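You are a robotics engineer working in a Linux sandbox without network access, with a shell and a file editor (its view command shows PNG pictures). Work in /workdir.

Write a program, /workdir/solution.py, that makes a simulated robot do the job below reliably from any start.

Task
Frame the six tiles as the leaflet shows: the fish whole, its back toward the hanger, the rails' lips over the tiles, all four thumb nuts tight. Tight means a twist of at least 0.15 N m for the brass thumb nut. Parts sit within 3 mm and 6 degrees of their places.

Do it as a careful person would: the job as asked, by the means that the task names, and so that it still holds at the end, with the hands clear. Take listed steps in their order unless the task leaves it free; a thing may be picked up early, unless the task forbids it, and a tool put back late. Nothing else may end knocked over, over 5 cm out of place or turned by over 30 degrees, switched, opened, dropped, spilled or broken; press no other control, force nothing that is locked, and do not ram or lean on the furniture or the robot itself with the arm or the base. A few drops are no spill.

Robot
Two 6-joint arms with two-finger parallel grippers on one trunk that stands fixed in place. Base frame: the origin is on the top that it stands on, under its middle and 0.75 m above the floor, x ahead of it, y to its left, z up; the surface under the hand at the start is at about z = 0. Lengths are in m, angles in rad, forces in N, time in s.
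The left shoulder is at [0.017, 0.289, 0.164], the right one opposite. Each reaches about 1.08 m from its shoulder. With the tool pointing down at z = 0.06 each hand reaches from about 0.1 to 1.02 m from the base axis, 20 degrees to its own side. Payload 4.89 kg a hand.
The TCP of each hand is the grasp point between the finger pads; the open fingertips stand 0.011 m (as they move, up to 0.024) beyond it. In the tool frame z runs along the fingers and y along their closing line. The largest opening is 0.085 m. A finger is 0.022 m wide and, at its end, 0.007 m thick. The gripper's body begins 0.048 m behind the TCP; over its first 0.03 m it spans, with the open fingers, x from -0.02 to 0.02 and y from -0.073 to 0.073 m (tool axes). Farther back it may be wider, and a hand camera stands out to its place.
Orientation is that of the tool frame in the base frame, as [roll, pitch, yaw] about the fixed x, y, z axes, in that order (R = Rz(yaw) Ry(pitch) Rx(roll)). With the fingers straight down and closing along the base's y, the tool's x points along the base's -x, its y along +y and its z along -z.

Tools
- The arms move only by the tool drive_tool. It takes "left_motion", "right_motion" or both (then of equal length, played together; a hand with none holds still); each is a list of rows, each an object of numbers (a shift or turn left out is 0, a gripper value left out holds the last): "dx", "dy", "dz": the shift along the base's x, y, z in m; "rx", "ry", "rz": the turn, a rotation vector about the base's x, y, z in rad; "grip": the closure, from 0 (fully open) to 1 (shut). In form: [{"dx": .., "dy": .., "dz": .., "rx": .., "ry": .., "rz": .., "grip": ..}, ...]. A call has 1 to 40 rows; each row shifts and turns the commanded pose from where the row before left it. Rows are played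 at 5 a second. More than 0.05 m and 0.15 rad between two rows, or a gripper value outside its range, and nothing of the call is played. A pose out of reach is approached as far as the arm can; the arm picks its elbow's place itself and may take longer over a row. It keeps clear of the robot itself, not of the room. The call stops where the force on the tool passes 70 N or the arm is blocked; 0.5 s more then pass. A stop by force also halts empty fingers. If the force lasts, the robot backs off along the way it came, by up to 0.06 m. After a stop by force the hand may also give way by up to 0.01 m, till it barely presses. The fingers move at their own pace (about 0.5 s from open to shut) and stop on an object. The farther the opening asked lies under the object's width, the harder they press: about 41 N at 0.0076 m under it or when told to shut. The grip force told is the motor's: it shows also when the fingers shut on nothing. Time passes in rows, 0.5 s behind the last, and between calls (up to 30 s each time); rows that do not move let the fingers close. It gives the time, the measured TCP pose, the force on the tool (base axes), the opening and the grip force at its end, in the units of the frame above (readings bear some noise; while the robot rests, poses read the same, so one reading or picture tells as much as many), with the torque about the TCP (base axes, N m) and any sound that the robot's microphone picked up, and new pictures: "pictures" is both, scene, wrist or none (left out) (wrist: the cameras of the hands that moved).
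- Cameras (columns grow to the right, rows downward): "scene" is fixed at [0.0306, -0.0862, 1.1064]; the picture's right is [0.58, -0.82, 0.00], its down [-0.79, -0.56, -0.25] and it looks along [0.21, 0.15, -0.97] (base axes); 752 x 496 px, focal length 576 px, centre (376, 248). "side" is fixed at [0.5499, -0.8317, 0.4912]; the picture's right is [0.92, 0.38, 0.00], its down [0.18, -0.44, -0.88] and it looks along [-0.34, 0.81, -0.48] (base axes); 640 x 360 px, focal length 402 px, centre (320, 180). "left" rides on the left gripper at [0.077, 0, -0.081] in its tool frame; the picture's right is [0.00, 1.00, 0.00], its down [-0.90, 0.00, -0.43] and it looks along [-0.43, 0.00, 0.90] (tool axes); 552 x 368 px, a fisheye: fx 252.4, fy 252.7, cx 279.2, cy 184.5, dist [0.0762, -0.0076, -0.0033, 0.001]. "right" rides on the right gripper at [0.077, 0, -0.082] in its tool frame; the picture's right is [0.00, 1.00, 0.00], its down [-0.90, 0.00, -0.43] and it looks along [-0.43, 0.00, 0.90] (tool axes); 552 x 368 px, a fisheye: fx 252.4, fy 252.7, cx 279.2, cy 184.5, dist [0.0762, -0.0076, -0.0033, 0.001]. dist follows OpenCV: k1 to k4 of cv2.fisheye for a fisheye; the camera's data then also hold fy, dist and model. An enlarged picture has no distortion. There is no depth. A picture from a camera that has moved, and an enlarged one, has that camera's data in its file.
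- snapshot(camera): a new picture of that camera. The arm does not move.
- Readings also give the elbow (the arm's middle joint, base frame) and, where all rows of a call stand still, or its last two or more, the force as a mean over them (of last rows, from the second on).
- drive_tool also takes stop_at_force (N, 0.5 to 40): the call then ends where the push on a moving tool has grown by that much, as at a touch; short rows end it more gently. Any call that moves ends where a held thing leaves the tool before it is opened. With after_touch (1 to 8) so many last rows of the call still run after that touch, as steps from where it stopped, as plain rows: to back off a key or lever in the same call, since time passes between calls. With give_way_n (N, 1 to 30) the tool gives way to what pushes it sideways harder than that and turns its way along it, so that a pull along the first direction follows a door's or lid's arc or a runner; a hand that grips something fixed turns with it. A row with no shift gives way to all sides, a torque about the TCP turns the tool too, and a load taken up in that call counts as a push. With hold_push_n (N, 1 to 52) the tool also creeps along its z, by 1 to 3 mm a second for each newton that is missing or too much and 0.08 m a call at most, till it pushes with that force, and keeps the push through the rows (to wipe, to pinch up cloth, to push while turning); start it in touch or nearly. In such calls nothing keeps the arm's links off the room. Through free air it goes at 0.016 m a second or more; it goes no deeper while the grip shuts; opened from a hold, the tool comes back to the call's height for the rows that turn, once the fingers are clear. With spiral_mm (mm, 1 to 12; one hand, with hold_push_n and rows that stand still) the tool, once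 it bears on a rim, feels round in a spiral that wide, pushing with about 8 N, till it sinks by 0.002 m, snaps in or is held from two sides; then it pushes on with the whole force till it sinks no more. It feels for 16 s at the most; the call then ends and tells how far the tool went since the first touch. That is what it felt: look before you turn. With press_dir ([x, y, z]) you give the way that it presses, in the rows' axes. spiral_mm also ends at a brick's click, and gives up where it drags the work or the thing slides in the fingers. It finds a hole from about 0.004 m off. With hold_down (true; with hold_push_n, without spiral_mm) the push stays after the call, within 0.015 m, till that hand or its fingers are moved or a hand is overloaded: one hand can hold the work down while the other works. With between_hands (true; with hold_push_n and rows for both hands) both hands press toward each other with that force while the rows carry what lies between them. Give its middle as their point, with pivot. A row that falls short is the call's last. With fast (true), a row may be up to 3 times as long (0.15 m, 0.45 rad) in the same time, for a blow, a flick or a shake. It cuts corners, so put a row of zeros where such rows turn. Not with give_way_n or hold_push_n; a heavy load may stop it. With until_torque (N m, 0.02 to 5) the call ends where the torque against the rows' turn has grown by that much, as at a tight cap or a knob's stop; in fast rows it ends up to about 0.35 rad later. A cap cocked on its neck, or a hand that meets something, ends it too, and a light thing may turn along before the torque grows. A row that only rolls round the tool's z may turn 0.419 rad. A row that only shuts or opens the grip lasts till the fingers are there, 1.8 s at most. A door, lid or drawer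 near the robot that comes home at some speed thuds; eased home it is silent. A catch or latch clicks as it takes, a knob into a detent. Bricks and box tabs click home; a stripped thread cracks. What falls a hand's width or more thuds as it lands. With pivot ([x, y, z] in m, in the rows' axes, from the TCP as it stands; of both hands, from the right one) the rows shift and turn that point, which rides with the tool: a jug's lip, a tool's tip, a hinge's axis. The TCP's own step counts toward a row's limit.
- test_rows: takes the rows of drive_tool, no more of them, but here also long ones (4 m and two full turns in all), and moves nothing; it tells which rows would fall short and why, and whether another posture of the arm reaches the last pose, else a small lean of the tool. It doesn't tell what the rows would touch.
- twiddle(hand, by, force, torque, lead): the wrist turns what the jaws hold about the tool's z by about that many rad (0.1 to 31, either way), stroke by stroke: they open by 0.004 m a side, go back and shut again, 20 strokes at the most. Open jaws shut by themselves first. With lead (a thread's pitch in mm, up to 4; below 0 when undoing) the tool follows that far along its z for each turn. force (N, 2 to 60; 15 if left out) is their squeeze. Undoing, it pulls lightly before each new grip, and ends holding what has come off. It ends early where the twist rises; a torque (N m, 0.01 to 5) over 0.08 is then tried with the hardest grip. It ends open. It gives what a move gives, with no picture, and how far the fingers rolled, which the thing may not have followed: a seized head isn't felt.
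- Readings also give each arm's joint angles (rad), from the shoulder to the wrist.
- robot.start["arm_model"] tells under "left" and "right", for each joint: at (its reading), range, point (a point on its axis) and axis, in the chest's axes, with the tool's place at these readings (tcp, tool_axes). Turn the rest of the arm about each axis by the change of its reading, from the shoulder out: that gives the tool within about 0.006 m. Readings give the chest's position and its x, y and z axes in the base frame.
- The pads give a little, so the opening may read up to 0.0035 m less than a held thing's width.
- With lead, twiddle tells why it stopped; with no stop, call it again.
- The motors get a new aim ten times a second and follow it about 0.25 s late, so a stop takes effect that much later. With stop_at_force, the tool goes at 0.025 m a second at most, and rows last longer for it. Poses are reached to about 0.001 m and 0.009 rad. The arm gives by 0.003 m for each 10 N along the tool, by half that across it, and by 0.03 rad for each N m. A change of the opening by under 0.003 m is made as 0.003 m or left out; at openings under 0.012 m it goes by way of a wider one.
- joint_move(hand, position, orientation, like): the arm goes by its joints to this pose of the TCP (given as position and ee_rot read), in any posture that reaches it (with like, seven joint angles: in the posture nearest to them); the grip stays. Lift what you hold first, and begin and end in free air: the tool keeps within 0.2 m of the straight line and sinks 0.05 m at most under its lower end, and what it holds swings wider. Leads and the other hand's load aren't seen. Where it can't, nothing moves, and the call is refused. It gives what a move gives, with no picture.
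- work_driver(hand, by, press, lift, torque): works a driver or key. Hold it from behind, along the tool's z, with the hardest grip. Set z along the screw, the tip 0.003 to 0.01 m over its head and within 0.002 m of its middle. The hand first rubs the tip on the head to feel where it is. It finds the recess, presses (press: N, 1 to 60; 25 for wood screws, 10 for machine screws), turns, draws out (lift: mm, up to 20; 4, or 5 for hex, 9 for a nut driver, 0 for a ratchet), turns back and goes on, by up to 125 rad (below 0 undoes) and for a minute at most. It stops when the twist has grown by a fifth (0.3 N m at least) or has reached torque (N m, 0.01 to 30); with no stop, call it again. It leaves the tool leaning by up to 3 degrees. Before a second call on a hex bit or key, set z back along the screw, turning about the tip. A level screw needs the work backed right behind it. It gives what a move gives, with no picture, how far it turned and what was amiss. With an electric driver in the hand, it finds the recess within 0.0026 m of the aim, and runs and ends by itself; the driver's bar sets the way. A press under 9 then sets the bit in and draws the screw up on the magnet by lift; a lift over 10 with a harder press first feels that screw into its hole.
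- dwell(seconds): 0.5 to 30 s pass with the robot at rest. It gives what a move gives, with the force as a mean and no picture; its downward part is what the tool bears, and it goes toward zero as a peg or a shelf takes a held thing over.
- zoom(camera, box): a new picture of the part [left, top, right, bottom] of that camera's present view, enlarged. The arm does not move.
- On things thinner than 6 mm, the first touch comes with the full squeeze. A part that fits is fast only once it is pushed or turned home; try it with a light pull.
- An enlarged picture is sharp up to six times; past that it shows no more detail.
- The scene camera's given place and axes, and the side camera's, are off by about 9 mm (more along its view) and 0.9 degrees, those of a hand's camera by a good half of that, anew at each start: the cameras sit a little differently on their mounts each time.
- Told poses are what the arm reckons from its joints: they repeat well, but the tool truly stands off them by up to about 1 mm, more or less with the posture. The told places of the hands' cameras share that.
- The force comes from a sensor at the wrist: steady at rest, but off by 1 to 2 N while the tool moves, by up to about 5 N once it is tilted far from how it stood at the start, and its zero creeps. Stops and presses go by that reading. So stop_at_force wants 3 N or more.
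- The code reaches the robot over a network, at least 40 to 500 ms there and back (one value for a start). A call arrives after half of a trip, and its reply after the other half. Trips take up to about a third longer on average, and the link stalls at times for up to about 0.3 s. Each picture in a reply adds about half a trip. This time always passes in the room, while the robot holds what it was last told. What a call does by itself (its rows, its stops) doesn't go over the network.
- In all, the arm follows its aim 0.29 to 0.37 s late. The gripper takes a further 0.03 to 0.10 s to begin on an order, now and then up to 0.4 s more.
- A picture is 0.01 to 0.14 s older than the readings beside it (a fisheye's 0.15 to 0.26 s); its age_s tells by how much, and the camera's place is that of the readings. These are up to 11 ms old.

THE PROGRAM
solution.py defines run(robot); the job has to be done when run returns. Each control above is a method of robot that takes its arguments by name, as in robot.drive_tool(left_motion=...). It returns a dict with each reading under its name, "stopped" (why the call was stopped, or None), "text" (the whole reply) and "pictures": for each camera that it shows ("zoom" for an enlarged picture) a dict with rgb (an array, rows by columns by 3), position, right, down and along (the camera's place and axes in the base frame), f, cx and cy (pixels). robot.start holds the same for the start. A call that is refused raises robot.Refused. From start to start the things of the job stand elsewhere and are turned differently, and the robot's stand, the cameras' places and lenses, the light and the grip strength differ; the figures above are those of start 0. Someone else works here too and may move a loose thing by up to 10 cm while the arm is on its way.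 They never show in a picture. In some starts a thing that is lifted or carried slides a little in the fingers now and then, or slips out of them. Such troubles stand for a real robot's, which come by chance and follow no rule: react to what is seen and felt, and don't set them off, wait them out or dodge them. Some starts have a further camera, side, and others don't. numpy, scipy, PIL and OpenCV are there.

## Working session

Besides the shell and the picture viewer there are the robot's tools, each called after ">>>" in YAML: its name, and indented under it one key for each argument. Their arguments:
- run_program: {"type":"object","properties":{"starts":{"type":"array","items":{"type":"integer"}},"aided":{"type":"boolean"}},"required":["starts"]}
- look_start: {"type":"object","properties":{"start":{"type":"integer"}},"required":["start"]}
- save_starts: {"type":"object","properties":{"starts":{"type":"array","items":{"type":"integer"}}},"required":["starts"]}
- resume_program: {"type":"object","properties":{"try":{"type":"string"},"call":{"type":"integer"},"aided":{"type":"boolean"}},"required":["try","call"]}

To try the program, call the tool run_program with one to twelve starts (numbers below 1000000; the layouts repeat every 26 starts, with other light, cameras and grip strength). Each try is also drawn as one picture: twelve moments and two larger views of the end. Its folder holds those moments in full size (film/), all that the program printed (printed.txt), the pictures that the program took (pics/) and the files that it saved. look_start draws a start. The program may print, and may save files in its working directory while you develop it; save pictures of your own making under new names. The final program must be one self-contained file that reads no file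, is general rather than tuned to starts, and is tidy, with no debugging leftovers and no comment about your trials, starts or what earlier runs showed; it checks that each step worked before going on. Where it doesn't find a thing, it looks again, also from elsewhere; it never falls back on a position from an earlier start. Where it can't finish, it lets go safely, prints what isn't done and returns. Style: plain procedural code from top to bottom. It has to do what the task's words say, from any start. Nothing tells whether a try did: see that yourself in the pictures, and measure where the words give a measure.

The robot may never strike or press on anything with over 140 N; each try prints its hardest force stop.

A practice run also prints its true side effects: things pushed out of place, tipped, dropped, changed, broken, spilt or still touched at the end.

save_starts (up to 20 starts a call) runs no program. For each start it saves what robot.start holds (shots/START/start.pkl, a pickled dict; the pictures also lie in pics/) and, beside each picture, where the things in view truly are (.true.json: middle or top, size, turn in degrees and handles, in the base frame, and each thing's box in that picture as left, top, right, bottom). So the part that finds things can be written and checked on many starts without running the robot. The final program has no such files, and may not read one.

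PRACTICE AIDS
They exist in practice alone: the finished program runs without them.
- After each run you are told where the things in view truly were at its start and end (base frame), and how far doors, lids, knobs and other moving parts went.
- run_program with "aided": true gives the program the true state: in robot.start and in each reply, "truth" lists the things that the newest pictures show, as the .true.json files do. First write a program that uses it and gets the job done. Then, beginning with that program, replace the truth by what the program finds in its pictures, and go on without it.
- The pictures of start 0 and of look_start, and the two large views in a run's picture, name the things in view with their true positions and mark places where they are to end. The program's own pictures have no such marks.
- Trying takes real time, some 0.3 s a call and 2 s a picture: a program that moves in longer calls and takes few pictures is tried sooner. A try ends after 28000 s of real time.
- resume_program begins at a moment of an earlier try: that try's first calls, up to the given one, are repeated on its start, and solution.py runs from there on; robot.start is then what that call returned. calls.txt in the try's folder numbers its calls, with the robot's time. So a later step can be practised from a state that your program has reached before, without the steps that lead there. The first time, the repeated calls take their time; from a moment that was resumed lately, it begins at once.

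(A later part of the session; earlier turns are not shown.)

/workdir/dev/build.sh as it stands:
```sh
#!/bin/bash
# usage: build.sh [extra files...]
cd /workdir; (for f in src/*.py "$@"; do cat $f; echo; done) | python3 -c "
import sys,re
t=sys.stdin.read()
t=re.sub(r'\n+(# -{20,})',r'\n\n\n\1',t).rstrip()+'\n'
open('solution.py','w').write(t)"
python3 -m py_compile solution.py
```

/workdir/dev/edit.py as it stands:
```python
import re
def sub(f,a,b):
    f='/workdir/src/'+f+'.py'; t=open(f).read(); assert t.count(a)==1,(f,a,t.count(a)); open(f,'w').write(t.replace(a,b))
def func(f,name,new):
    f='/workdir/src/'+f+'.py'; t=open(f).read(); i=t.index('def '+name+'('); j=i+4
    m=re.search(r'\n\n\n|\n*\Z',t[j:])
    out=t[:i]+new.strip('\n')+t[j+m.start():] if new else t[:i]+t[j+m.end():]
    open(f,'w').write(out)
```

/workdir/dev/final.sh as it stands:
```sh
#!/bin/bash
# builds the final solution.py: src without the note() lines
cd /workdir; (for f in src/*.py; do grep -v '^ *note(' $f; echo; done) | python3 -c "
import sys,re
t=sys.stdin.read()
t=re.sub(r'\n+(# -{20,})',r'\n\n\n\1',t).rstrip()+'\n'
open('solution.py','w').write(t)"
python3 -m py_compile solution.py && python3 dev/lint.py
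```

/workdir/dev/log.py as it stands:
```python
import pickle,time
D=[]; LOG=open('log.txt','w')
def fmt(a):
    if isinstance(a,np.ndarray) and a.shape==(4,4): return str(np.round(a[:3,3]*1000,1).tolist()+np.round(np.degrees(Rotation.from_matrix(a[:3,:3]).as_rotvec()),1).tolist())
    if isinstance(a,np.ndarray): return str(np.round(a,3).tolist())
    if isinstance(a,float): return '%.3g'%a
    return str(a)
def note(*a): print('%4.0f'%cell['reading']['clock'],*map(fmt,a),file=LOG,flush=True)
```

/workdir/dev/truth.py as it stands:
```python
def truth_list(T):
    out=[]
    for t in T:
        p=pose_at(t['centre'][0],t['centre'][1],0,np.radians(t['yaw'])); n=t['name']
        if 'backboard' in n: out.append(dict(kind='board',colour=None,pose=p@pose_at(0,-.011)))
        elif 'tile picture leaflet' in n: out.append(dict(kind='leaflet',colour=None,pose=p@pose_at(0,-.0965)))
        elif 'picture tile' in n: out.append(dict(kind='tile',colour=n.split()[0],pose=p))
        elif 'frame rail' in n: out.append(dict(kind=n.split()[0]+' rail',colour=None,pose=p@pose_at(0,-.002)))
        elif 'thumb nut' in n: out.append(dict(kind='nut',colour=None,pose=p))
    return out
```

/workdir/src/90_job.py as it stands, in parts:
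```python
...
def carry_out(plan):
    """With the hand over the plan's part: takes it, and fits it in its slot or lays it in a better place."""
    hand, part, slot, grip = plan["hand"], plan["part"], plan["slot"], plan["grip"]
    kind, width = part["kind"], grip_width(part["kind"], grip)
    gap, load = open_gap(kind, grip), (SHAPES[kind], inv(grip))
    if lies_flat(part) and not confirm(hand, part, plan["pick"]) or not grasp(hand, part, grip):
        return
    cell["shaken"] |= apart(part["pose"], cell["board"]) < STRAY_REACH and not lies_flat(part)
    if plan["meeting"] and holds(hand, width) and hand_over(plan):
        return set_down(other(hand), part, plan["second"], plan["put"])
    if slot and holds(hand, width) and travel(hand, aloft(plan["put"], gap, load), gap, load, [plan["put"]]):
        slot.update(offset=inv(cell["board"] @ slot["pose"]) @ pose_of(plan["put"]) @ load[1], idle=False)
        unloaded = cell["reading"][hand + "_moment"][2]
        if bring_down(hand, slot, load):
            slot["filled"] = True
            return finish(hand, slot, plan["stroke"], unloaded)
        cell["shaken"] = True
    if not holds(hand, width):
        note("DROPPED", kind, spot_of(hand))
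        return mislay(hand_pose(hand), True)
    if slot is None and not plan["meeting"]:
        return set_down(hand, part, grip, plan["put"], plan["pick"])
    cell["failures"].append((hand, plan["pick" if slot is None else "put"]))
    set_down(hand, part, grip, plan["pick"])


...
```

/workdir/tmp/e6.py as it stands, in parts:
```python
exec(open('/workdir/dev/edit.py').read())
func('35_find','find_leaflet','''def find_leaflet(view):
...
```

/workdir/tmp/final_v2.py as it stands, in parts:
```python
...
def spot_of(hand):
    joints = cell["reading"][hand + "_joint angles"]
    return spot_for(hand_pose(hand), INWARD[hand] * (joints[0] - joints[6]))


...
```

```bash
cd /workdir; head -30 runs/047_start106/log.txt | cut -c1-150; ls runs/047_start106/state_*; awk '$2>=125 && $2<=158' runs/047_start106/calls.txt
```

```text
  48 calibrated left 9 0.937
  89 calibrated right 9 0.945
 144 board moved [0.0, -0.9, -0.3, 0.2, 0.1, 0.0]
 144 board [233.6, -0.8, -0.3, 0.1, -0.3, -177.7] 0.968 0.939 [-0.039, 0.013, 0.02]
 149 close on left [0.293, 0.032, -0.1, 0.483, -3.0, -1.593] 0.0056 33.3
 155 board doubtful 0.321 0.918
 155 towed [-42.0, -0.3, 0.0, 0.0, 0.0, 0.0]
 155 STATE 92 pink tile real 82
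 155 plan pink tile left [0.179, 0.162, 0.026, -0.826, -0.0, 0.0] [0.277, -0.027, 0.04, 1.61, -0.0, 0.0] 1 0
 160 confirm tile pink 0.966 [0.5, 1.0, -0.5, -0.0, 0.0, -0.4]
 169 close on left [-0.534, 0.226, -0.46, 5.448, 0.0, -1.593] 0.048 31
 176 load [2.1, 0.3, -0.7, 0.0, 0.7, 0.1] 0.797 [0.673, 0.797, 0.787, 0.347, 0.706]
 176 board doubtful 0.38 0.98
 176 board moved [6.8, 10.8, -0.0, 0.0, 0.1, 6.9]
 176 board [269.2, -10.8, -0.0, 0.1, -0.1, -170.9] 0.98 0.963 [0.012, 0.005, -0.007]
 180 load [1.9, 0.2, -0.6, 0.0, 0.7, -0.2] 0.833 [0.812, 0.795, 0.759, 0.519, 0.833]
 180 board moved [0.0, -0.3, -0.1, -0.0, 0.1, 0.0]
 180 board [269.2, -10.6, -0.1, 0.1, 0.0, -170.8] 0.989 0.978 [0.012, -0.001, -0.014]
 187 down -0.436 -0.536 [-0.211, -1.018] [1.6, -1.7, 2.4]
 191 board moved [0.2, 0.0, 0.1, 0.0, 0.2, -0.1]
 191 board [269.0, -10.6, 0.1, 0.3, -0.0, -170.9] 0.958 0.949 [-0.061, -0.015, 0.019]
 191 slot pink tile [0.5, 0.4, 0.3, 0.2, 0.2, 0.1] 0.738
 191 STATE 120 blue tile real 99
 191 plan blue tile left [0.268, 0.237, 0.026, 1.347, -0.0, 0.0] [0.325, -0.029, 0.04, 0.159, -0.0, 0.0] 1 0
 196 confirm tile blue 0.941 [-0.9, -0.2, -0.7, 0.0, 0.0, -0.6]
 204 close on left [-0.083, -0.081, -0.56, 1.735, -3.0, -1.593] 0.048 31.4
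 209 load [0.5, 0.3, -0.2, 0.0, 1.7, -0.0] 1 [1.0, 1.0, 0.877, 0.9, 0.877]
 209 board moved [-0.2, -0.3, -0.2, 0.1, 0.1, 0.0]
 209 board [269.3, -10.2, -0.1, 0.2, -0.3, -170.8] 0.917 0.889 [-0.115, -0.007, 0.041]
 212 load [0.1, 0.3, -0.3, -0.0, 1.1, 0.0] 0.973 [0.973, 0.973, 0.871, 0.874, 0.871]
runs/047_start106/state_120.pkl
runs/047_start106/state_143.pkl
runs/047_start106/state_157.pkl
runs/047_start106/state_180.pkl
runs/047_start106/state_205.pkl
runs/047_start106/state_243.pkl
runs/047_start106/state_285.pkl
runs/047_start106/state_307.pkl
runs/047_start106/state_329.pkl
runs/047_start106/state_352.pkl
runs/047_start106/state_374.pkl
runs/047_start106/state_437.pkl
runs/047_start106/state_503.pkl
runs/047_start106/state_572.pkl
runs/047_start106/state_92.pkl
75 125.9 s dwell
76 126.1 s snapshot
77 130.7 s drive_tool
78 131.9 s dwell
79 132.0 s snapshot
80 140.7 s drive_tool
81 142.8 s drive_tool
82 143.9 s dwell
83 144.1 s zoom
84 145.4 s drive_tool
85 147.4 s drive_tool
86 148.7 s drive_tool
87 151.3 s drive_tool
88 152.5 s drive_tool
89 154.0 s drive_tool
90 155.1 s dwell
91 155.3 s zoom
92 155.6 s snapshot
```

```bash
cd /workdir; cat > solution.py <<'E'
def run(robot):
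    robot.drive_tool(left_motion=[{'dx':0.005}]*16)
    robot.drive_tool(left_motion=[{'grip':0.78}])
    robot.drive_tool(left_motion=[{'dz':0.03}]*5)
E
```

```text
(no output)
```

>>> resume_program:
  try: "047_start106"
  call: 86

```text
start 106: the program ran to its end; ended at 156 s after 3 calls; force stops 0; side effects: none; picture: runs/049_start106/film.png
truly, at the start (base frame, m): picture backboard middle [0.234, -0.012, 0.019], turned -178.0 degrees; blue picture tile middle [0.268, 0.237, 0.005], turned -103.0 degrees; pink picture tile middle [0.178, 0.163, 0.005], turned 42.0 degrees; yellow picture tile middle [0.1, 0.265, 0.005], turned -66.0 degrees; green picture tile middle [0.448, 0.271, 0.005], turned -13.0 degrees; purple picture tile middle [0.337, 0.163, 0.005], turned -85.0 degrees; orange picture tile middle [0.257, 0.327, 0.005], turned -172.0 degrees; short frame rail middle [0.075, -0.219, 0.008], turned 168.0 degrees; long frame rail middle [0.454, 0.047, 0.008], turned -67.0 degrees; short frame rail middle [0.375, -0.298, 0.008], turned 178.0 degrees; long frame rail middle [0.411, -0.194, 0.008], turned -17.0 degrees; brass thumb nut middle [0.288, -0.374, 0.007], turned -95.0 degrees; brass thumb nut middle [0.192, -0.167, 0.007], turned -110.0 degrees; brass thumb nut middle [0.374, -0.1, 0.007], turned -146.0 degrees; brass thumb nut middle [0.373, -0.422, 0.007], turned 84.0 degrees; tile picture leaflet middle [0.619, -0.03, 0.133], turned -90.0 degrees
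truly, at the end (base frame, m): picture backboard middle [0.305, -0.031, 0.019], turned -166.0 degrees; blue picture tile middle [0.268, 0.237, 0.005], turned -103.0 degrees; pink picture tile middle [0.178, 0.163, 0.005], turned 42.0 degrees; yellow picture tile middle [0.1, 0.265, 0.005], turned -66.0 degrees; green picture tile middle [0.448, 0.271, 0.005], turned -13.0 degrees; purple picture tile middle [0.337, 0.163, 0.005], turned -85.0 degrees; orange picture tile middle [0.257, 0.327, 0.005], turned -172.0 degrees; short frame rail middle [0.075, -0.219, 0.008], turned 168.0 degrees; long frame rail middle [0.454, 0.047, 0.008], turned -67.0 degrees; short frame rail middle [0.375, -0.298, 0.008], turned 178.0 degrees; long frame rail middle [0.411, -0.194, 0.008], turned -17.0 degrees; brass thumb nut middle [0.288, -0.374, 0.007], turned -95.0 degrees; brass thumb nut middle [0.192, -0.167, 0.007], turned -110.0 degrees; brass thumb nut middle [0.374, -0.1, 0.007], turned -146.0 degrees; brass thumb nut middle [0.373, -0.422, 0.007], turned 84.0 degrees; tile picture leaflet middle [0.619, -0.03, 0.133], turned -90.0 degrees
```

```bash
cd /workdir; python3 - <<'E'
exec(open('/workdir/dev/edit.py').read())
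sub('90_job','''        note("DROPPED", kind, spot_of(hand))
''','''        note("DROPPED", kind, spot_of(hand))
        print(f"A {kind} has slipped out of the fingers.")
''')
E
dev/final.sh; diff solution.py tmp/final_v2.py; cp solution.py tmp/final_v3.py; cmp runs/048_start108/solution.py tmp/final_v2.py && echo same; for b in 044 046 047; do grep -c DROPPED runs/${b}_*/log.txt | awk -F: '{s+=$2; n+=($2>0)} END{print s, n}'; done
```

```text
unused globals ['run'] dups set()
fit_pose unused {'view'}
long [] lines 2425
2333d2332
<         print(f"A {kind} has slipped out of the fingers.")
same
12 6
17 7
12 5
```

>>> run_program:
  starts: [120,121,122,123,124,125,126,127,128,129,130,131]

```text
start 120: the program ran to its end; ended at 1491 s after 848 calls; force stops 0; side effects: none; picture: runs/050_start120/film.png
truly, at the start (base frame, m): picture backboard middle [0.355, 0.051, 0.019], turned 93.0 degrees; blue picture tile middle [0.333, 0.447, 0.005], turned 51.0 degrees; pink picture tile middle [0.109, -0.023, 0.005], turned -4.0 degrees; yellow picture tile middle [0.321, 0.361, 0.005], turned -114.0 degrees; green picture tile middle [0.18, 0.418, 0.005], turned 151.0 degrees; purple picture tile middle [0.176, 0.229, 0.005], turned 71.0 degrees; orange picture tile middle [0.506, 0.358, 0.005], turned -35.0 degrees; short frame rail middle [0.331, -0.082, 0.008], turned -2.0 degrees; long frame rail middle [0.387, 0.269, 0.008], turned -16.0 degrees; short frame rail middle [0.16, -0.192, 0.008], turned -12.0 degrees; long frame rail middle [0.394, -0.253, 0.008], turned 71.0 degrees; brass thumb nut middle [0.18, -0.291, 0.007], turned 95.0 degrees; brass thumb nut middle [0.311, -0.143, 0.007], turned -11.0 degrees; brass thumb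 nut middle [0.182, -0.02, 0.007], turned -96.0 degrees; brass thumb nut middle [0.233, -0.402, 0.007], turned 51.0 degrees; tile picture leaflet middle [0.611, 0.069, 0.133], turned -89.0 degrees
truly, at the end (base frame, m): picture backboard middle [0.358, 0.046, 0.019], turned 92.0 degrees; blue picture tile middle [0.346, -0.005, 0.019], turned 92.0 degrees; pink picture tile middle [0.344, 0.045, 0.019], turned 92.0 degrees; yellow picture tile middle [0.342, 0.096, 0.019], turned 92.0 degrees; green picture tile middle [0.396, -0.003, 0.019], turned 92.0 degrees; purple picture tile middle [0.396, 0.047, 0.019], turned 91.0 degrees; orange picture tile middle [0.394, 0.098, 0.019], turned 91.0 degrees; short frame rail middle [0.373, -0.039, 0.022], turned 2.0 degrees; long frame rail middle [0.31, 0.044, 0.021], turned -88.0 degrees; short frame rail middle [0.367, 0.131, 0.022], turned -178.0 degrees; long frame rail middle [0.429, 0.049, 0.021], turned 92.0 degrees; brass thumb nut middle [0.304, 0.131, 0.036], turned 57.0 degrees; brass thumb nut middle [0.311, -0.043, 0.036], turned -38.0 degrees; brass thumb nut middle [0.434, -0.039, 0.036], turned -144.0 degrees; brass thumb nut middle [0.428, 0.136, 0.036], turned 87.0 degrees; plaster mould leaflet middle [0.409, -0.82, 0.133], turned -90.0 degrees
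A tile has slipped out of the fingers.
A tile has slipped out of the fingers.
A tile has slipped out of the fingers.
A nut has slipped out of the fingers.
The frame is finished.

start 121: the program ran to its end; ended at 1152 s after 621 calls; force stops 0; side effects: none; picture: runs/050_start121/film.png
truly, at the start (base frame, m): picture backboard middle [0.312, -0.015, 0.019], turned -88.0 degrees; blue picture tile middle [0.342, 0.17, 0.005], turned -92.0 degrees; pink picture tile middle [0.126, 0.069, 0.005], turned -173.0 degrees; yellow picture tile middle [0.146, 0.169, 0.005], turned 41.0 degrees; green picture tile middle [0.446, 0.327, 0.005], turned -80.0 degrees; purple picture tile middle [0.34, 0.32, 0.005], turned -154.0 degrees; orange picture tile middle [0.048, 0.163, 0.005], turned -34.0 degrees; short frame rail middle [0.115, -0.094, 0.008], turned -23.0 degrees; long frame rail middle [0.474, 0.119, 0.008], turned -88.0 degrees; short frame rail middle [0.257, -0.259, 0.008], turned 177.0 degrees; long frame rail middle [0.432, -0.193, 0.008], turned 92.0 degrees; brass thumb nut middle [0.333, -0.182, 0.007], turned -151.0 degrees; brass thumb nut middle [0.118, -0.27, 0.007], turned 179.0 degrees; brass thumb nut middle [0.469, -0.448, 0.007], turned 45.0 degrees; brass thumb nut middle [0.48, -0.208, 0.007], turned -73.0 degrees; tile picture leaflet middle [0.611, -0.149, 0.133], turned -91.0 degrees
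truly, at the end (base frame, m): picture backboard middle [0.31, -0.015, 0.019], turned -88.0 degrees; blue picture tile middle [0.323, 0.036, 0.019], turned -88.0 degrees; pink picture tile middle [0.325, -0.014, 0.019], turned -88.0 degrees; yellow picture tile middle [0.326, -0.065, 0.019], turned -88.0 degrees; green picture tile middle [0.271, 0.035, 0.019], turned -88.0 degrees; purple picture tile middle [0.274, -0.016, 0.019], turned -88.0 degrees; orange picture tile middle [0.276, -0.067, 0.019], turned -88.0 degrees; short frame rail middle [0.302, -0.1, 0.022], turned 2.0 degrees; long frame rail middle [0.24, -0.017, 0.021], turned -88.0 degrees; short frame rail middle [0.296, 0.07, 0.022], turned -178.0 degrees; long frame rail middle [0.359, -0.013, 0.021], turned 92.0 degrees; brass thumb nut middle [0.364, -0.1, 0.036], turned 177.0 degrees; brass thumb nut middle [0.235, 0.07, 0.036], turned 154.0 degrees; brass thumb nut middle [0.358, 0.074, 0.036], turned 61.0 degrees; brass thumb nut middle [0.241, -0.104, 0.036], turned -107.0 degrees; brass ball ring middle [0.223, 0.713, 0.027], turned -90.0 degrees
The frame is finished.

start 122: the program ran to its end; ended at 1463 s after 728 calls; force stops 0; side effects: none; picture: runs/050_start122/film.png
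truly, at the start (base frame, m): picture backboard middle [0.277, 0.025, 0.019], turned -87.0 degrees; blue picture tile middle [0.413, 0.161, 0.005], turned 78.0 degrees; pink picture tile middle [0.135, -0.045, 0.005], turned -131.0 degrees; yellow picture tile middle [0.134, 0.107, 0.005], turned 35.0 degrees; green picture tile middle [0.488, 0.249, 0.005], turned 121.0 degrees; purple picture tile middle [0.083, 0.246, 0.005], turned 52.0 degrees; orange picture tile middle [0.315, 0.18, 0.005], turned 31.0 degrees; short frame rail middle [0.1, -0.279, 0.008], turned 140.0 degrees; long frame rail middle [0.33, 0.42, 0.008], turned -124.0 degrees; short frame rail middle [0.379, -0.353, 0.008], turned -30.0 degrees; long frame rail middle [0.365, -0.158, 0.008], turned 35.0 degrees; brass thumb nut middle [0.198, -0.429, 0.007], turned 101.0 degrees; brass thumb nut middle [0.176, -0.18, 0.007], turned -171.0 degrees; brass thumb nut middle [0.093, -0.131, 0.007], turned -33.0 degrees; brass thumb nut middle [0.226, -0.113, 0.007], turned -62.0 degrees; tile picture leaflet middle [0.572, -0.023, 0.133], turned -91.0 degrees
truly, at the end (base frame, m): picture backboard middle [0.278, 0.022, 0.019], turned -88.0 degrees; blue picture tile middle [0.29, 0.075, 0.019], turned -88.0 degrees; pink picture tile middle [0.292, 0.023, 0.019], turned -88.0 degrees; yellow picture tile middle [0.293, -0.028, 0.019], turned -88.0 degrees; green picture tile middle [0.239, 0.072, 0.019], turned -88.0 degrees; purple picture tile middle [0.24, 0.022, 0.019], turned -88.0 degrees; orange picture tile middle [0.241, -0.03, 0.019], turned -89.0 degrees; short frame rail middle [0.264, 0.107, 0.022], turned -178.0 degrees; long frame rail middle [0.206, 0.02, 0.021], turned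 -88.0 degrees; short frame rail middle [0.268, -0.064, 0.022], turned 2.0 degrees; long frame rail middle [0.326, 0.023, 0.021], turned 91.0 degrees; brass thumb nut middle [0.326, 0.111, 0.036], turned 74.0 degrees; brass thumb nut middle [0.331, -0.063, 0.036], turned 136.0 degrees; brass thumb nut middle [0.202, 0.107, 0.036], turned -58.0 degrees; brass thumb nut middle [0.207, -0.067, 0.036], turned -113.0 degrees; plaster mould leaflet middle [0.359, -0.87, 0.133], turned -90.0 degrees
A tile has slipped out of the fingers.
A long rail has slipped out of the fingers.
A nut has slipped out of the fingers.
The frame is finished.

start 123: the program ran to its end; ended at 1167 s after 679 calls; force stops 0; side effects: none; picture: runs/050_start123/film.png
truly, at the start (base frame, m): picture backboard middle [0.253, 0.022, 0.019], turned -86.0 degrees; blue picture tile middle [0.352, 0.368, 0.005], turned 141.0 degrees; pink picture tile middle [0.383, 0.05, 0.005], turned 89.0 degrees; yellow picture tile middle [0.173, 0.263, 0.005], turned -132.0 degrees; green picture tile middle [0.081, 0.252, 0.005], turned 170.0 degrees; purple picture tile middle [0.235, 0.392, 0.005], turned -6.0 degrees; orange picture tile middle [0.334, 0.194, 0.005], turned 61.0 degrees; short frame rail middle [0.159, -0.24, 0.008], turned 12.0 degrees; long frame rail middle [0.413, 0.192, 0.008], turned -94.0 degrees; short frame rail middle [0.197, -0.322, 0.008], turned -169.0 degrees; long frame rail middle [0.405, -0.127, 0.008], turned 76.0 degrees; brass thumb nut middle [0.476, -0.245, 0.007], turned 116.0 degrees; brass thumb nut middle [0.092, 0.006, 0.007], turned -8.0 degrees; brass thumb nut middle [0.02, -0.192, 0.007], turned 40.0 degrees; brass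 thumb nut middle [0.129, -0.08, 0.007], turned -146.0 degrees; tile picture leaflet middle [0.572, 0.03, 0.133], turned -92.0 degrees
truly, at the end (base frame, m): picture backboard middle [0.25, 0.028, 0.019], turned -86.0 degrees; blue picture tile middle [0.261, 0.08, 0.019], turned -86.0 degrees; pink picture tile middle [0.264, 0.029, 0.019], turned -86.0 degrees; yellow picture tile middle [0.269, -0.022, 0.019], turned -87.0 degrees; green picture tile middle [0.21, 0.076, 0.019], turned -86.0 degrees; purple picture tile middle [0.214, 0.026, 0.019], turned -86.0 degrees; orange picture tile middle [0.217, -0.025, 0.019], turned -86.0 degrees; short frame rail middle [0.245, -0.057, 0.022], turned 3.0 degrees; long frame rail middle [0.18, 0.025, 0.021], turned -87.0 degrees; short frame rail middle [0.234, 0.112, 0.022], turned -177.0 degrees; long frame rail middle [0.299, 0.032, 0.021], turned 94.0 degrees; brass thumb nut middle [0.295, 0.118, 0.036], turned 89.0 degrees; brass thumb nut middle [0.172, 0.111, 0.036], turned -30.0 degrees; brass thumb nut middle [0.306, -0.056, 0.036], turned -13.0 degrees; brass thumb nut middle [0.183, -0.063, 0.036], turned 163.0 degrees; plaster mould leaflet middle [0.359, -0.87, 0.133], turned -90.0 degrees
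The frame is finished.

start 124: the program ran to its end; ended at 1261 s after 708 calls; force stops 0; side effects: none; picture: runs/050_start124/film.png
truly, at the start (base frame, m): picture backboard middle [0.316, -0.03, 0.019], turned -90.0 degrees; blue picture tile middle [0.465, -0.027, 0.005], turned -150.0 degrees; pink picture tile middle [0.137, -0.084, 0.005], turned 145.0 degrees; yellow picture tile middle [0.259, 0.174, 0.005], turned 54.0 degrees; green picture tile middle [0.305, 0.265, 0.005], turned 46.0 degrees; purple picture tile middle [0.171, 0.067, 0.005], turned 57.0 degrees; orange picture tile middle [0.354, 0.176, 0.005], turned -31.0 degrees; short frame rail middle [0.338, -0.253, 0.008], turned 80.0 degrees; long frame rail middle [0.445, 0.189, 0.008], turned -94.0 degrees; short frame rail middle [0.101, -0.274, 0.008], turned -30.0 degrees; long frame rail middle [0.433, -0.18, 0.008], turned 90.0 degrees; brass thumb nut middle [0.31, -0.385, 0.007], turned 121.0 degrees; brass thumb nut middle [0.496, -0.324, 0.007], turned -20.0 degrees; brass thumb nut middle [0.458, -0.436, 0.007], turned 151.0 degrees; brass thumb nut middle [0.36, -0.373, 0.007], turned 163.0 degrees; unfired bud vase middle [0.58, -0.51, 0.038], turned -90.0 degrees
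truly, at the end (base frame, m): picture backboard middle [0.314, -0.033, 0.019], turned -90.0 degrees; blue picture tile middle [0.328, 0.018, 0.019], turned -89.0 degrees; pink picture tile middle [0.328, -0.033, 0.019], turned -90.0 degrees; yellow picture tile middle [0.329, -0.084, 0.019], turned -90.0 degrees; green picture tile middle [0.278, 0.017, 0.019], turned -90.0 degrees; purple picture tile middle [0.278, -0.034, 0.019], turned -90.0 degrees; orange picture tile middle [0.279, -0.084, 0.019], turned -89.0 degrees; short frame rail middle [0.303, 0.052, 0.022], turned -179.0 degrees; long frame rail middle [0.243, -0.034, 0.021], turned -90.0 degrees; short frame rail middle [0.305, -0.119, 0.022], turned 0.0 degrees; long frame rail middle [0.364, -0.033, 0.021], turned 90.0 degrees; brass thumb nut middle [0.241, 0.053, 0.036], turned 95.0 degrees; brass thumb nut middle [0.242, -0.121, 0.036], turned -28.0 degrees; brass thumb nut middle [0.364, 0.054, 0.036], turned 147.0 degrees; brass thumb nut middle [0.366, -0.12, 0.036], turned 166.0 degrees; steel spindle middle [0.233, 0.639, 0.041], turned 90.0 degrees
A tile has slipped out of the fingers.
A short rail has slipped out of the fingers.
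The frame is finished.

start 125: the program ran to its end; ended at 365 s after 174 calls; force stops 0; side effects: none; picture: runs/050_start125/film.png
truly, at the start (base frame, m): picture backboard middle [0.343, 0.028, 0.019], turned -173.0 degrees; blue picture tile middle [0.093, 0.152, 0.005], turned -95.0 degrees; pink picture tile middle [0.206, 0.258, 0.005], turned 160.0 degrees; yellow picture tile middle [0.295, 0.314, 0.005], turned -152.0 degrees; green picture tile middle [0.545, 0.23, 0.005], turned 169.0 degrees; purple picture tile middle [0.294, 0.395, 0.005], turned 128.0 degrees; orange picture tile middle [0.358, 0.218, 0.005], turned -13.0 degrees; short frame rail middle [0.231, -0.173, 0.008], turned -159.0 degrees; long frame rail middle [0.484, 0.027, 0.008], turned -89.0 degrees; short frame rail middle [0.059, -0.198, 0.008], turned 10.0 degrees; long frame rail middle [0.399, -0.183, 0.008], turned 76.0 degrees; brass thumb nut middle [0.286, -0.316, 0.007], turned -108.0 degrees; brass thumb nut middle [0.352, -0.344, 0.007], turned -131.0 degrees; brass thumb nut middle [0.281, -0.439, 0.007], turned 6.0 degrees; brass thumb nut middle [0.425, -0.348, 0.007], turned -107.0 degrees; tile picture leaflet middle [0.619, -0.03, 0.133], turned -90.0 degrees
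truly, at the end (base frame, m): picture backboard middle [0.314, 0.0, 0.019], turned -174.0 degrees; blue picture tile middle [0.093, 0.152, 0.005], turned -95.0 degrees; pink picture tile middle [0.315, -0.014, 0.019], turned -174.0 degrees; yellow picture tile middle [0.295, 0.314, 0.005], turned -152.0 degrees; green picture tile middle [0.545, 0.23, 0.005], turned 169.0 degrees; purple picture tile middle [0.294, 0.395, 0.005], turned 128.0 degrees; orange picture tile middle [0.358, 0.218, 0.005], turned -13.0 degrees; short frame rail middle [0.231, -0.173, 0.008], turned -159.0 degrees; long frame rail middle [0.484, 0.027, 0.008], turned -89.0 degrees; short frame rail middle [0.059, -0.198, 0.008], turned 10.0 degrees; long frame rail middle [0.399, -0.183, 0.008], turned 76.0 degrees; brass thumb nut middle [0.286, -0.316, 0.007], turned -108.0 degrees; brass thumb nut middle [0.352, -0.344, 0.007], turned -131.0 degrees; brass thumb nut middle [0.281, -0.439, 0.007], turned 6.0 degrees; brass thumb nut middle [0.425, -0.348, 0.007], turned -107.0 degrees; steel spindle middle [0.233, 0.639, 0.041], turned 90.0 degrees
Not done: blue tile, yellow tile, purple tile, green tile, orange tile, short rail at the tail, short rail at the head, long rail at the back, long rail at the belly, thumb nut 1, thumb nut 2, thumb nut 3, thumb nut 4

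start 126: the program ran to its end; ended at 1273 s after 644 calls; force stops 0; side effects: none; picture: runs/050_start126/film.png
truly, at the start (base frame, m): picture backboard middle [0.352, -0.1, 0.019], turned -80.0 degrees; blue picture tile middle [0.406, 0.206, 0.005], turned 42.0 degrees; pink picture tile middle [0.361, 0.318, 0.005], turned 160.0 degrees; yellow picture tile middle [0.261, 0.271, 0.005], turned 179.0 degrees; green picture tile middle [0.114, 0.022, 0.005], turned 176.0 degrees; purple picture tile middle [0.123, 0.166, 0.005], turned 75.0 degrees; orange picture tile middle [0.204, -0.026, 0.005], turned -175.0 degrees; short frame rail middle [0.191, -0.237, 0.008], turned -113.0 degrees; long frame rail middle [0.384, 0.097, 0.008], turned 27.0 degrees; short frame rail middle [0.29, -0.483, 0.008], turned -176.0 degrees; long frame rail middle [0.4, -0.315, 0.008], turned -4.0 degrees; brass thumb nut middle [0.148, -0.129, 0.007], turned -66.0 degrees; brass thumb nut middle [0.494, -0.243, 0.007], turned -141.0 degrees; brass thumb nut middle [0.42, -0.436, 0.007], turned -97.0 degrees; brass thumb nut middle [0.432, -0.247, 0.007], turned -90.0 degrees; tile picture leaflet middle [0.625, -0.053, 0.133], turned -91.0 degrees
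truly, at the end (base frame, m): picture backboard middle [0.353, -0.103, 0.019], turned -81.0 degrees; blue picture tile middle [0.359, -0.05, 0.019], turned -81.0 degrees; pink picture tile middle [0.367, -0.101, 0.019], turned -81.0 degrees; yellow picture tile middle [0.376, -0.151, 0.019], turned -81.0 degrees; green picture tile middle [0.309, -0.059, 0.019], turned -81.0 degrees; purple picture tile middle [0.317, -0.11, 0.019], turned -81.0 degrees; orange picture tile middle [0.325, -0.159, 0.019], turned -81.0 degrees; short frame rail middle [0.328, -0.021, 0.022], turned -171.0 degrees; long frame rail middle [0.402, -0.096, 0.021], turned 99.0 degrees; short frame rail middle [0.356, -0.19, 0.022], turned 9.0 degrees; long frame rail middle [0.283, -0.115, 0.021], turned -81.0 degrees; brass thumb nut middle [0.267, -0.029, 0.036], turned -62.0 degrees; brass thumb nut middle [0.296, -0.201, 0.036], turned 175.0 degrees; brass thumb nut middle [0.389, -0.009, 0.036], turned -113.0 degrees; brass thumb nut middle [0.418, -0.181, 0.036], turned -50.0 degrees; small turntable leaflet middle [0.428, 0.81, 0.133], turned -90.0 degrees
The frame is finished.

start 127: the program ran to its end; ended at 2072 s after 968 calls; force stops 0; side effects: none; picture: runs/050_start127/film.png
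truly, at the start (base frame, m): picture backboard middle [0.185, 0.038, 0.019], turned -65.0 degrees; blue picture tile middle [0.462, 0.224, 0.005], turned -134.0 degrees; pink picture tile middle [0.272, 0.233, 0.005], turned -10.0 degrees; yellow picture tile middle [0.159, 0.353, 0.005], turned -10.0 degrees; green picture tile middle [0.331, 0.334, 0.005], turned -124.0 degrees; purple picture tile middle [0.573, 0.264, 0.005], turned 99.0 degrees; orange picture tile middle [0.186, 0.251, 0.005], turned -108.0 degrees; short frame rail middle [0.308, -0.237, 0.008], turned -79.0 degrees; long frame rail middle [0.406, 0.089, 0.008], turned -128.0 degrees; short frame rail middle [0.237, -0.425, 0.008], turned 22.0 degrees; long frame rail middle [0.444, -0.17, 0.008], turned -109.0 degrees; brass thumb nut middle [0.259, -0.12, 0.007], turned 119.0 degrees; brass thumb nut middle [0.425, -0.349, 0.007], turned 1.0 degrees; brass thumb nut middle [0.355, -0.09, 0.007], turned -171.0 degrees; brass thumb nut middle [0.126, -0.226, 0.007], turned -91.0 degrees; unfired bud vase middle [0.58, -0.46, 0.038], turned -90.0 degrees
truly, at the end (base frame, m): picture backboard middle [0.222, 0.02, 0.019], turned -61.0 degrees; blue picture tile middle [0.209, 0.072, 0.019], turned -60.0 degrees; pink picture tile middle [0.234, 0.027, 0.019], turned -61.0 degrees; yellow picture tile middle [0.26, -0.017, 0.019], turned -60.0 degrees; green picture tile middle [0.164, 0.046, 0.019], turned -60.0 degrees; purple picture tile middle [0.19, 0.002, 0.019], turned -60.0 degrees; orange picture tile middle [0.215, -0.042, 0.019], turned -60.0 degrees; short frame rail middle [0.254, -0.059, 0.022], turned 29.0 degrees; long frame rail middle [0.265, 0.044, 0.021], turned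 119.0 degrees; short frame rail middle [0.17, 0.089, 0.022], turned -150.0 degrees; long frame rail middle [0.159, -0.015, 0.021], turned -61.0 degrees; brass thumb nut middle [0.201, -0.092, 0.036], turned -51.0 degrees; brass thumb nut middle [0.223, 0.121, 0.036], turned 7.0 degrees; brass thumb nut middle [0.308, -0.031, 0.036], turned 144.0 degrees; brass thumb nut middle [0.115, 0.06, 0.036], turned -106.0 degrees; steel spindle middle [0.233, 0.689, 0.041], turned 90.0 degrees
A tile has slipped out of the fingers.
A tile has slipped out of the fingers.
A short rail has slipped out of the fingers.
A nut has slipped out of the fingers.
The frame is finished.

start 128: the program ran to its end; ended at 1145 s after 655 calls; force stops 0; side effects: none; picture: runs/050_start128/film.png
truly, at the start (base frame, m): picture backboard middle [0.239, 0.061, 0.019], turned 160.0 degrees; blue picture tile middle [0.215, 0.528, 0.005], turned -154.0 degrees; pink picture tile middle [0.242, 0.431, 0.005], turned 82.0 degrees; yellow picture tile middle [0.41, 0.308, 0.005], turned -21.0 degrees; green picture tile middle [0.333, 0.27, 0.005], turned -105.0 degrees; purple picture tile middle [0.228, 0.304, 0.005], turned 139.0 degrees; orange picture tile middle [0.327, 0.493, 0.005], turned -157.0 degrees; short frame rail middle [0.294, -0.08, 0.008], turned 1.0 degrees; long frame rail middle [0.443, -0.064, 0.008], turned -90.0 degrees; short frame rail middle [0.368, -0.296, 0.008], turned 83.0 degrees; long frame rail middle [0.187, -0.282, 0.008], turned -87.0 degrees; brass thumb nut middle [0.236, -0.371, 0.007], turned -100.0 degrees; brass thumb nut middle [0.296, -0.135, 0.007], turned 87.0 degrees; brass thumb nut middle [0.316, -0.214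, 0.007], turned -9.0 degrees; brass thumb nut middle [0.375, -0.171, 0.007], turned 177.0 degrees; tile picture leaflet middle [0.585, 0.045, 0.133], turned -86.0 degrees
truly, at the end (base frame, m): picture backboard middle [0.243, 0.059, 0.019], turned 159.0 degrees; blue picture tile middle [0.286, 0.028, 0.019], turned 160.0 degrees; pink picture tile middle [0.239, 0.045, 0.019], turned 160.0 degrees; yellow picture tile middle [0.191, 0.063, 0.019], turned 159.0 degrees; green picture tile middle [0.304, 0.075, 0.019], turned 160.0 degrees; purple picture tile middle [0.256, 0.093, 0.019], turned 160.0 degrees; orange picture tile middle [0.209, 0.11, 0.019], turned 159.0 degrees; short frame rail middle [0.327, 0.039, 0.022], turned 69.0 degrees; long frame rail middle [0.226, 0.014, 0.021], turned -21.0 degrees; short frame rail middle [0.168, 0.099, 0.022], turned -110.0 degrees; long frame rail middle [0.269, 0.125, 0.021], turned 159.0 degrees; brass thumb nut middle [0.144, 0.042, 0.036], turned -120.0 degrees; brass thumb nut middle [0.307, -0.019, 0.036], turned 43.0 degrees; brass thumb nut middle [0.187, 0.158, 0.036], turned -33.0 degrees; brass thumb nut middle [0.351, 0.096, 0.036], turned 134.0 degrees; plaster mould leaflet middle [0.409, -0.82, 0.133], turned -90.0 degrees
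The frame is finished.

start 129: the program ran to its end; ended at 1351 s after 657 calls; force stops 0; side effects: none; picture: runs/050_start129/film.png
truly, at the start (base frame, m): picture backboard middle [0.233, 0.049, 0.019], turned 162.0 degrees; blue picture tile middle [0.064, 0.115, 0.005], turned 45.0 degrees; pink picture tile middle [0.347, 0.499, 0.005], turned 13.0 degrees; yellow picture tile middle [0.34, 0.216, 0.005], turned -71.0 degrees; green picture tile middle [0.547, 0.328, 0.005], turned -33.0 degrees; purple picture tile middle [0.244, 0.347, 0.005], turned -50.0 degrees; orange picture tile middle [0.461, 0.371, 0.005], turned -22.0 degrees; short frame rail middle [0.378, -0.098, 0.008], turned 0.0 degrees; long frame rail middle [0.439, 0.159, 0.008], turned -94.0 degrees; short frame rail middle [0.127, -0.223, 0.008], turned 73.0 degrees; long frame rail middle [0.32, -0.148, 0.008], turned -179.0 degrees; brass thumb nut middle [0.341, -0.318, 0.007], turned 47.0 degrees; brass thumb nut middle [0.42, -0.303, 0.007], turned 63.0 degrees; brass thumb nut middle [0.28, -0.225, 0.007], turned 113.0 degrees; brass thumb nut middle [0.348, -0.247, 0.007], turned 53.0 degrees; tile picture leaflet middle [0.6, 0.008, 0.133], turned -86.0 degrees
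truly, at the end (base frame, m): picture backboard middle [0.233, 0.048, 0.019], turned 160.0 degrees; blue picture tile middle [0.275, 0.017, 0.019], turned 160.0 degrees; pink picture tile middle [0.227, 0.033, 0.019], turned 160.0 degrees; yellow picture tile middle [0.181, 0.052, 0.019], turned 160.0 degrees; green picture tile middle [0.293, 0.064, 0.019], turned 160.0 degrees; purple picture tile middle [0.245, 0.081, 0.019], turned 160.0 degrees; orange picture tile middle [0.198, 0.099, 0.019], turned 160.0 degrees; short frame rail middle [0.317, 0.028, 0.022], turned 70.0 degrees; long frame rail middle [0.257, 0.115, 0.021], turned 160.0 degrees; short frame rail middle [0.156, 0.086, 0.022], turned -110.0 degrees; long frame rail middle [0.216, 0.001, 0.021], turned -20.0 degrees; brass thumb nut middle [0.176, 0.146, 0.036], turned 67.0 degrees; brass thumb nut middle [0.134, 0.03, 0.036], turned 83.0 degrees; brass thumb nut middle [0.298, -0.03, 0.036], turned -166.0 degrees; brass thumb nut middle [0.34, 0.086, 0.036], turned 28.0 degrees; plaster mould leaflet middle [0.409, -0.82, 0.133], turned -90.0 degrees
The frame is finished.

start 130: the program ran to its end; ended at 1623 s after 841 calls; force stops 0; side effects: none; picture: runs/050_start130/film.png
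truly, at the start (base frame, m): picture backboard middle [0.309, -0.123, 0.019], turned 92.0 degrees; blue picture tile middle [0.491, 0.342, 0.005], turned 95.0 degrees; pink picture tile middle [0.076, 0.071, 0.005], turned -81.0 degrees; yellow picture tile middle [0.086, 0.283, 0.005], turned -94.0 degrees; green picture tile middle [0.29, 0.096, 0.005], turned 52.0 degrees; purple picture tile middle [0.375, 0.311, 0.005], turned -148.0 degrees; orange picture tile middle [0.291, 0.395, 0.005], turned -176.0 degrees; short frame rail middle [0.177, -0.137, 0.008], turned -101.0 degrees; long frame rail middle [0.435, 0.101, 0.008], turned 134.0 degrees; short frame rail middle [0.321, -0.344, 0.008], turned -85.0 degrees; long frame rail middle [0.442, -0.276, 0.008], turned 81.0 degrees; brass thumb nut middle [0.375, -0.269, 0.007], turned -59.0 degrees; brass thumb nut middle [0.176, -0.339, 0.007], turned -29.0 degrees; brass thumb nut middle [0.184, -0.418, 0.007], turned 28.0 degrees; brass thumb nut middle [0.345, -0.445, 0.007], turned -2.0 degrees; unfired bud vase middle [0.58, -0.51, 0.038], turned -90.0 degrees
truly, at the end (base frame, m): picture backboard middle [0.305, -0.118, 0.019], turned 92.0 degrees; blue picture tile middle [0.292, -0.169, 0.019], turned 92.0 degrees; pink picture tile middle [0.291, -0.119, 0.019], turned 92.0 degrees; yellow picture tile middle [0.289, -0.068, 0.019], turned 92.0 degrees; green picture tile middle [0.343, -0.168, 0.019], turned 92.0 degrees; purple picture tile middle [0.341, -0.117, 0.019], turned 92.0 degrees; orange picture tile middle [0.339, -0.067, 0.019], turned 92.0 degrees; short frame rail middle [0.313, -0.033, 0.022], turned -178.0 degrees; long frame rail middle [0.256, -0.12, 0.021], turned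 -89.0 degrees; short frame rail middle [0.319, -0.204, 0.022], turned 2.0 degrees; long frame rail middle [0.377, -0.116, 0.021], turned 92.0 degrees; brass thumb nut middle [0.381, -0.203, 0.036], turned -33.0 degrees; brass thumb nut middle [0.251, -0.033, 0.036], turned -13.0 degrees; brass thumb nut middle [0.375, -0.029, 0.036], turned 41.0 degrees; brass thumb nut middle [0.257, -0.207, 0.036], turned -32.0 degrees; steel spindle middle [0.233, 0.639, 0.041], turned 90.0 degrees
The frame is finished.

start 131: the program ran to its end; ended at 1201 s after 624 calls; force stops 0; side effects: none; picture: runs/050_start131/film.png
truly, at the start (base frame, m): picture backboard middle [0.301, 0.058, 0.019], turned -90.0 degrees; blue picture tile middle [0.279, 0.28, 0.005], turned 92.0 degrees; pink picture tile middle [0.277, 0.4, 0.005], turned 23.0 degrees; yellow picture tile middle [0.272, 0.508, 0.005], turned 177.0 degrees; green picture tile middle [0.162, 0.26, 0.005], turned -5.0 degrees; purple picture tile middle [0.301, 0.208, 0.005], turned 91.0 degrees; orange picture tile middle [0.366, 0.307, 0.005], turned -48.0 degrees; short frame rail middle [0.318, -0.113, 0.008], turned 162.0 degrees; long frame rail middle [0.459, 0.15, 0.008], turned -91.0 degrees; short frame rail middle [0.406, -0.268, 0.008], turned 107.0 degrees; long frame rail middle [0.433, -0.08, 0.008], turned 90.0 degrees; brass thumb nut middle [0.245, -0.209, 0.007], turned -4.0 degrees; brass thumb nut middle [0.13, -0.164, 0.007], turned 30.0 degrees; brass thumb nut middle [0.49, -0.002, 0.007], turned 49.0 degrees; brass thumb nut middle [0.185, -0.172, 0.007], turned 21.0 degrees; tile picture leaflet middle [0.628, 0.09, 0.133], turned -89.0 degrees
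truly, at the end (base frame, m): picture backboard middle [0.302, 0.054, 0.019], turned -90.0 degrees; blue picture tile middle [0.317, 0.105, 0.019], turned -90.0 degrees; pink picture tile middle [0.317, 0.054, 0.019], turned -90.0 degrees; yellow picture tile middle [0.317, 0.004, 0.019], turned -90.0 degrees; green picture tile middle [0.266, 0.105, 0.019], turned -90.0 degrees; purple picture tile middle [0.266, 0.055, 0.019], turned -90.0 degrees; orange picture tile middle [0.266, 0.002, 0.019], turned -90.0 degrees; short frame rail middle [0.291, 0.14, 0.022], turned 180.0 degrees; long frame rail middle [0.231, 0.054, 0.021], turned -90.0 degrees; short frame rail middle [0.291, -0.031, 0.022], turned 0.0 degrees; long frame rail middle [0.351, 0.054, 0.021], turned 90.0 degrees; brass thumb nut middle [0.23, 0.142, 0.036], turned -8.0 degrees; brass thumb nut middle [0.353, 0.141, 0.036], turned 23.0 degrees; brass thumb nut middle [0.352, -0.033, 0.036], turned 15.0 degrees; brass thumb nut middle [0.229, -0.033, 0.036], turned -8.0 degrees; plaster mould leaflet middle [0.409, -0.82, 0.133], turned -90.0 degrees
The frame is finished.
```

View /workdir/runs/050_start125/film.png

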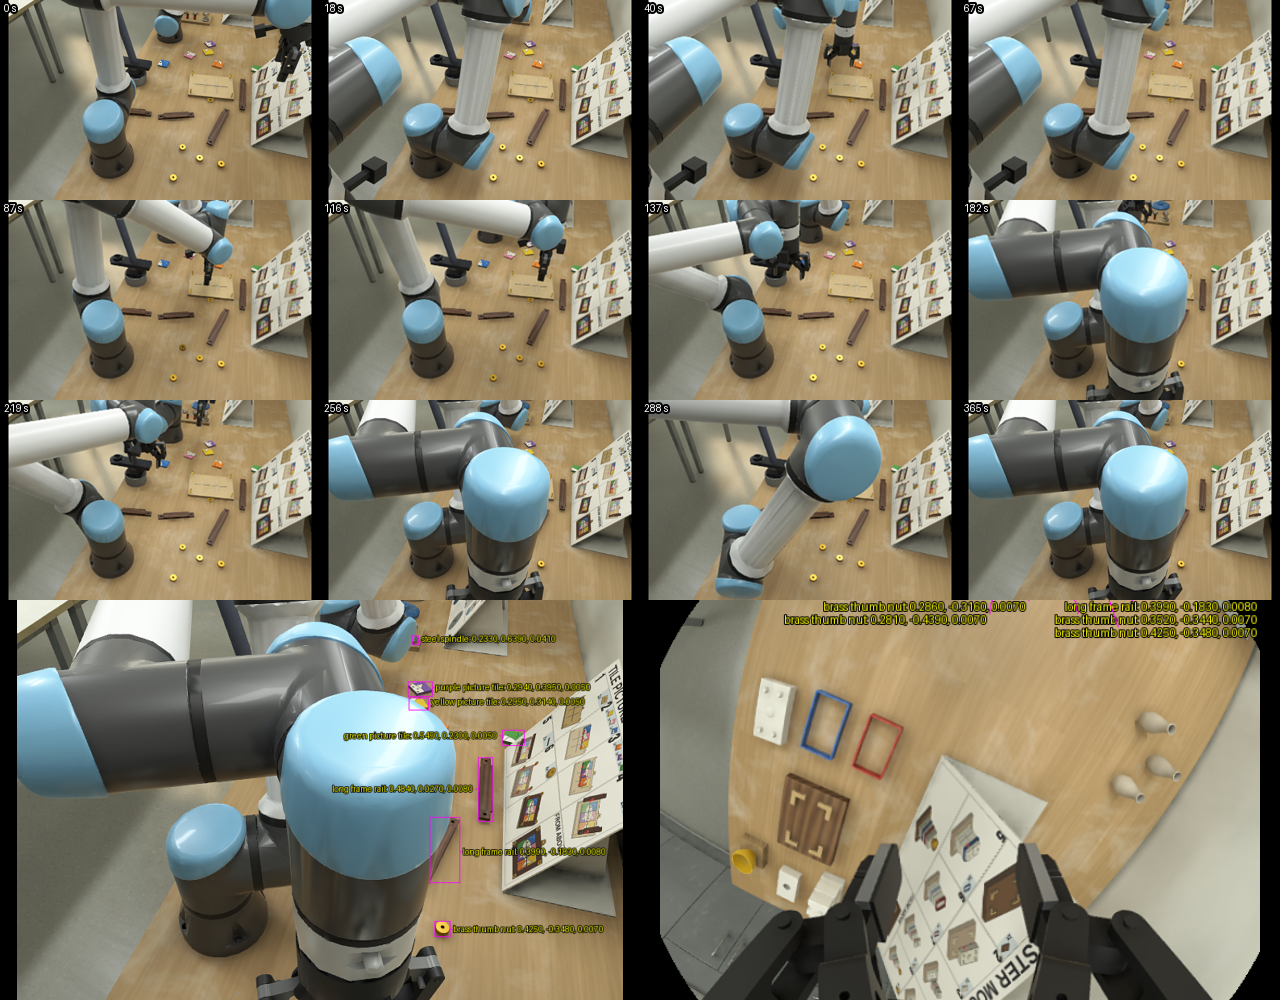

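```bash
cd /workdir; awk '{printf "%s:%s:%s ", $1,$2,substr($4,1,2)}' runs/050_start125/calls.txt; echo; ls runs/050_start125/pics | grep png | tr '\n' ' '; dev/build.sh dev/truth.py dev/log.py dev/rec.py
```

```text
1:2.2:dr 2:4.0:dr 3:5.9:dr 4:8.0:dr 5:9.3:dw 6:9.5:sn 7:13.4:dr 8:16.6:dr 9:17.9:dw 10:18.1:sn 11:27.7:dr 12:28.9:dw 13:29.1:zo 14:31.6:dr 15:32.8:dw 16:33.0:zo 17:35.6:dr 18:36.9:dw 19:37.1:zo 20:39.7:dr 21:41.0:dw 22:41.2:zo 23:43.7:dr 24:44.9:dw 25:45.2:zo 26:47.9:dr 27:49.1:dw 28:49.4:zo 29:51.9:dr 30:53.1:dw 31:53.4:zo 32:56.2:dr 33:57.4:dw 34:57.6:zo 35:60.2:dr 36:61.5:dw 37:61.7:zo 38:67.2:dr 39:74.1:dr 40:75.3:dw 41:75.5:zo 42:78.3:dr 43:79.6:dw 44:79.8:zo 45:82.4:dr 46:83.7:dw 47:83.9:zo 48:86.7:dr 49:87.9:dw 50:88.1:zo 51:90.8:dr 52:92.0:dw 53:92.2:zo 54:95.0:dr 55:96.2:dw 56:96.5:zo 57:99.1:dr 58:100.3:dw 59:100.5:zo 60:103.3:dr 61:104.6:dw 62:104.8:zo 63:107.5:dr 64:108.8:dw 65:109.0:zo 66:116.3:dr 67:117.6:dw 68:117.8:sn 69:121.3:dr 70:122.6:dw 71:122.8:sn 72:129.7:dr 73:130.9:dw 74:131.2:sn 75:135.6:dr 76:136.8:dw 77:137.1:sn 78:146.6:dr 79:147.9:dw 80:148.1:sn 81:153.1:dr 82:154.3:dw 83:154.5:sn 84:157.8:dr 85:159.0:dw 86:159.2:sn 87:166.1:dr 88:167.4:dw 89:167.6:sn 90:171.9:dr 91:173.1:dw 92:173.3:sn 93:181.9:dr 94:190.5:dr 95:191.7:dw 96:191.9:sn 97:196.4:dr 98:197.6:dw 99:197.8:sn 100:202.5:dr 101:203.7:dw 102:204.0:sn 103:210.7:dr 104:211.9:dw 105:212.2:sn 106:219.0:dr 107:220.3:dw 108:220.5:sn 109:224.9:dr 110:226.1:dw 111:226.3:sn 112:231.3:dr 113:235.6:dr 114:236.9:dw 115:237.1:sn 116:242.1:dr 117:246.2:dr 118:247.4:dw 119:247.7:sn 120:251.7:dr 121:254.8:dr 122:256.0:dw 123:256.2:sn 124:260.9:dr 125:264.8:dr 126:266.0:dw 127:266.2:sn 128:269.3:dr 129:271.3:dr 130:272.5:dw 131:272.7:sn 132:282.9:dr 133:287.0:dr 134:288.2:dw 135:288.4:zo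 136:290.0:dr 137:291.1:dr 138:292.2:dr 139:294.3:dr 140:295.6:dr 141:298.4:dr 142:299.9:dr 143:301.4:dr 144:302.6:dw 145:302.9:zo 146:312.2:dr 147:314.3:dr 148:323.2:dr 149:324.5:dr 150:325.8:dw 151:326.0:zo 152:327.4:dw 153:329.8:dr 154:330.9:dr 155:333.0:dr 156:334.4:dr 157:335.7:dr 158:340.0:dr 159:341.3:dw 160:341.5:zo 161:341.9:zo 162:343.7:dr 163:344.8:dr 164:346.0:dw 165:346.3:zo 166:346.7:zo 167:348.8:dr 168:351.1:dr 169:352.9:dr 170:354.2:dr 171:355.4:dw 172:355.6:zo 173:359.7:dr 174:364.5:dr 
000_left.png 000_right.png 000_scene.png 000_side.png 007_scene.png 012_scene.png 016_zoom.png 020_zoom.png 023_zoom.png 027_zoom.png 031_zoom.png 034_zoom.png 038_zoom.png 042_zoom.png 045_zoom.png 051_zoom.png 055_zoom.png 058_zoom.png 062_zoom.png 066_zoom.png 069_zoom.png 073_zoom.png 077_zoom.png 080_zoom.png 084_right.png 088_right.png 092_right.png 096_right.png 100_right.png 103_left.png 107_left.png 111_left.png 114_left.png 120_left.png 123_right.png 127_right.png 130_right.png 134_left.png 137_left.png 142_scene.png 146_scene.png 150_scene.png 154_scene.png 158_scene.png 163_zoom.png 173_zoom.png 180_zoom.png 190_zoom.png 191_zoom.png 195_zoom.png 196_zoom.png 203_zoom.png 
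```

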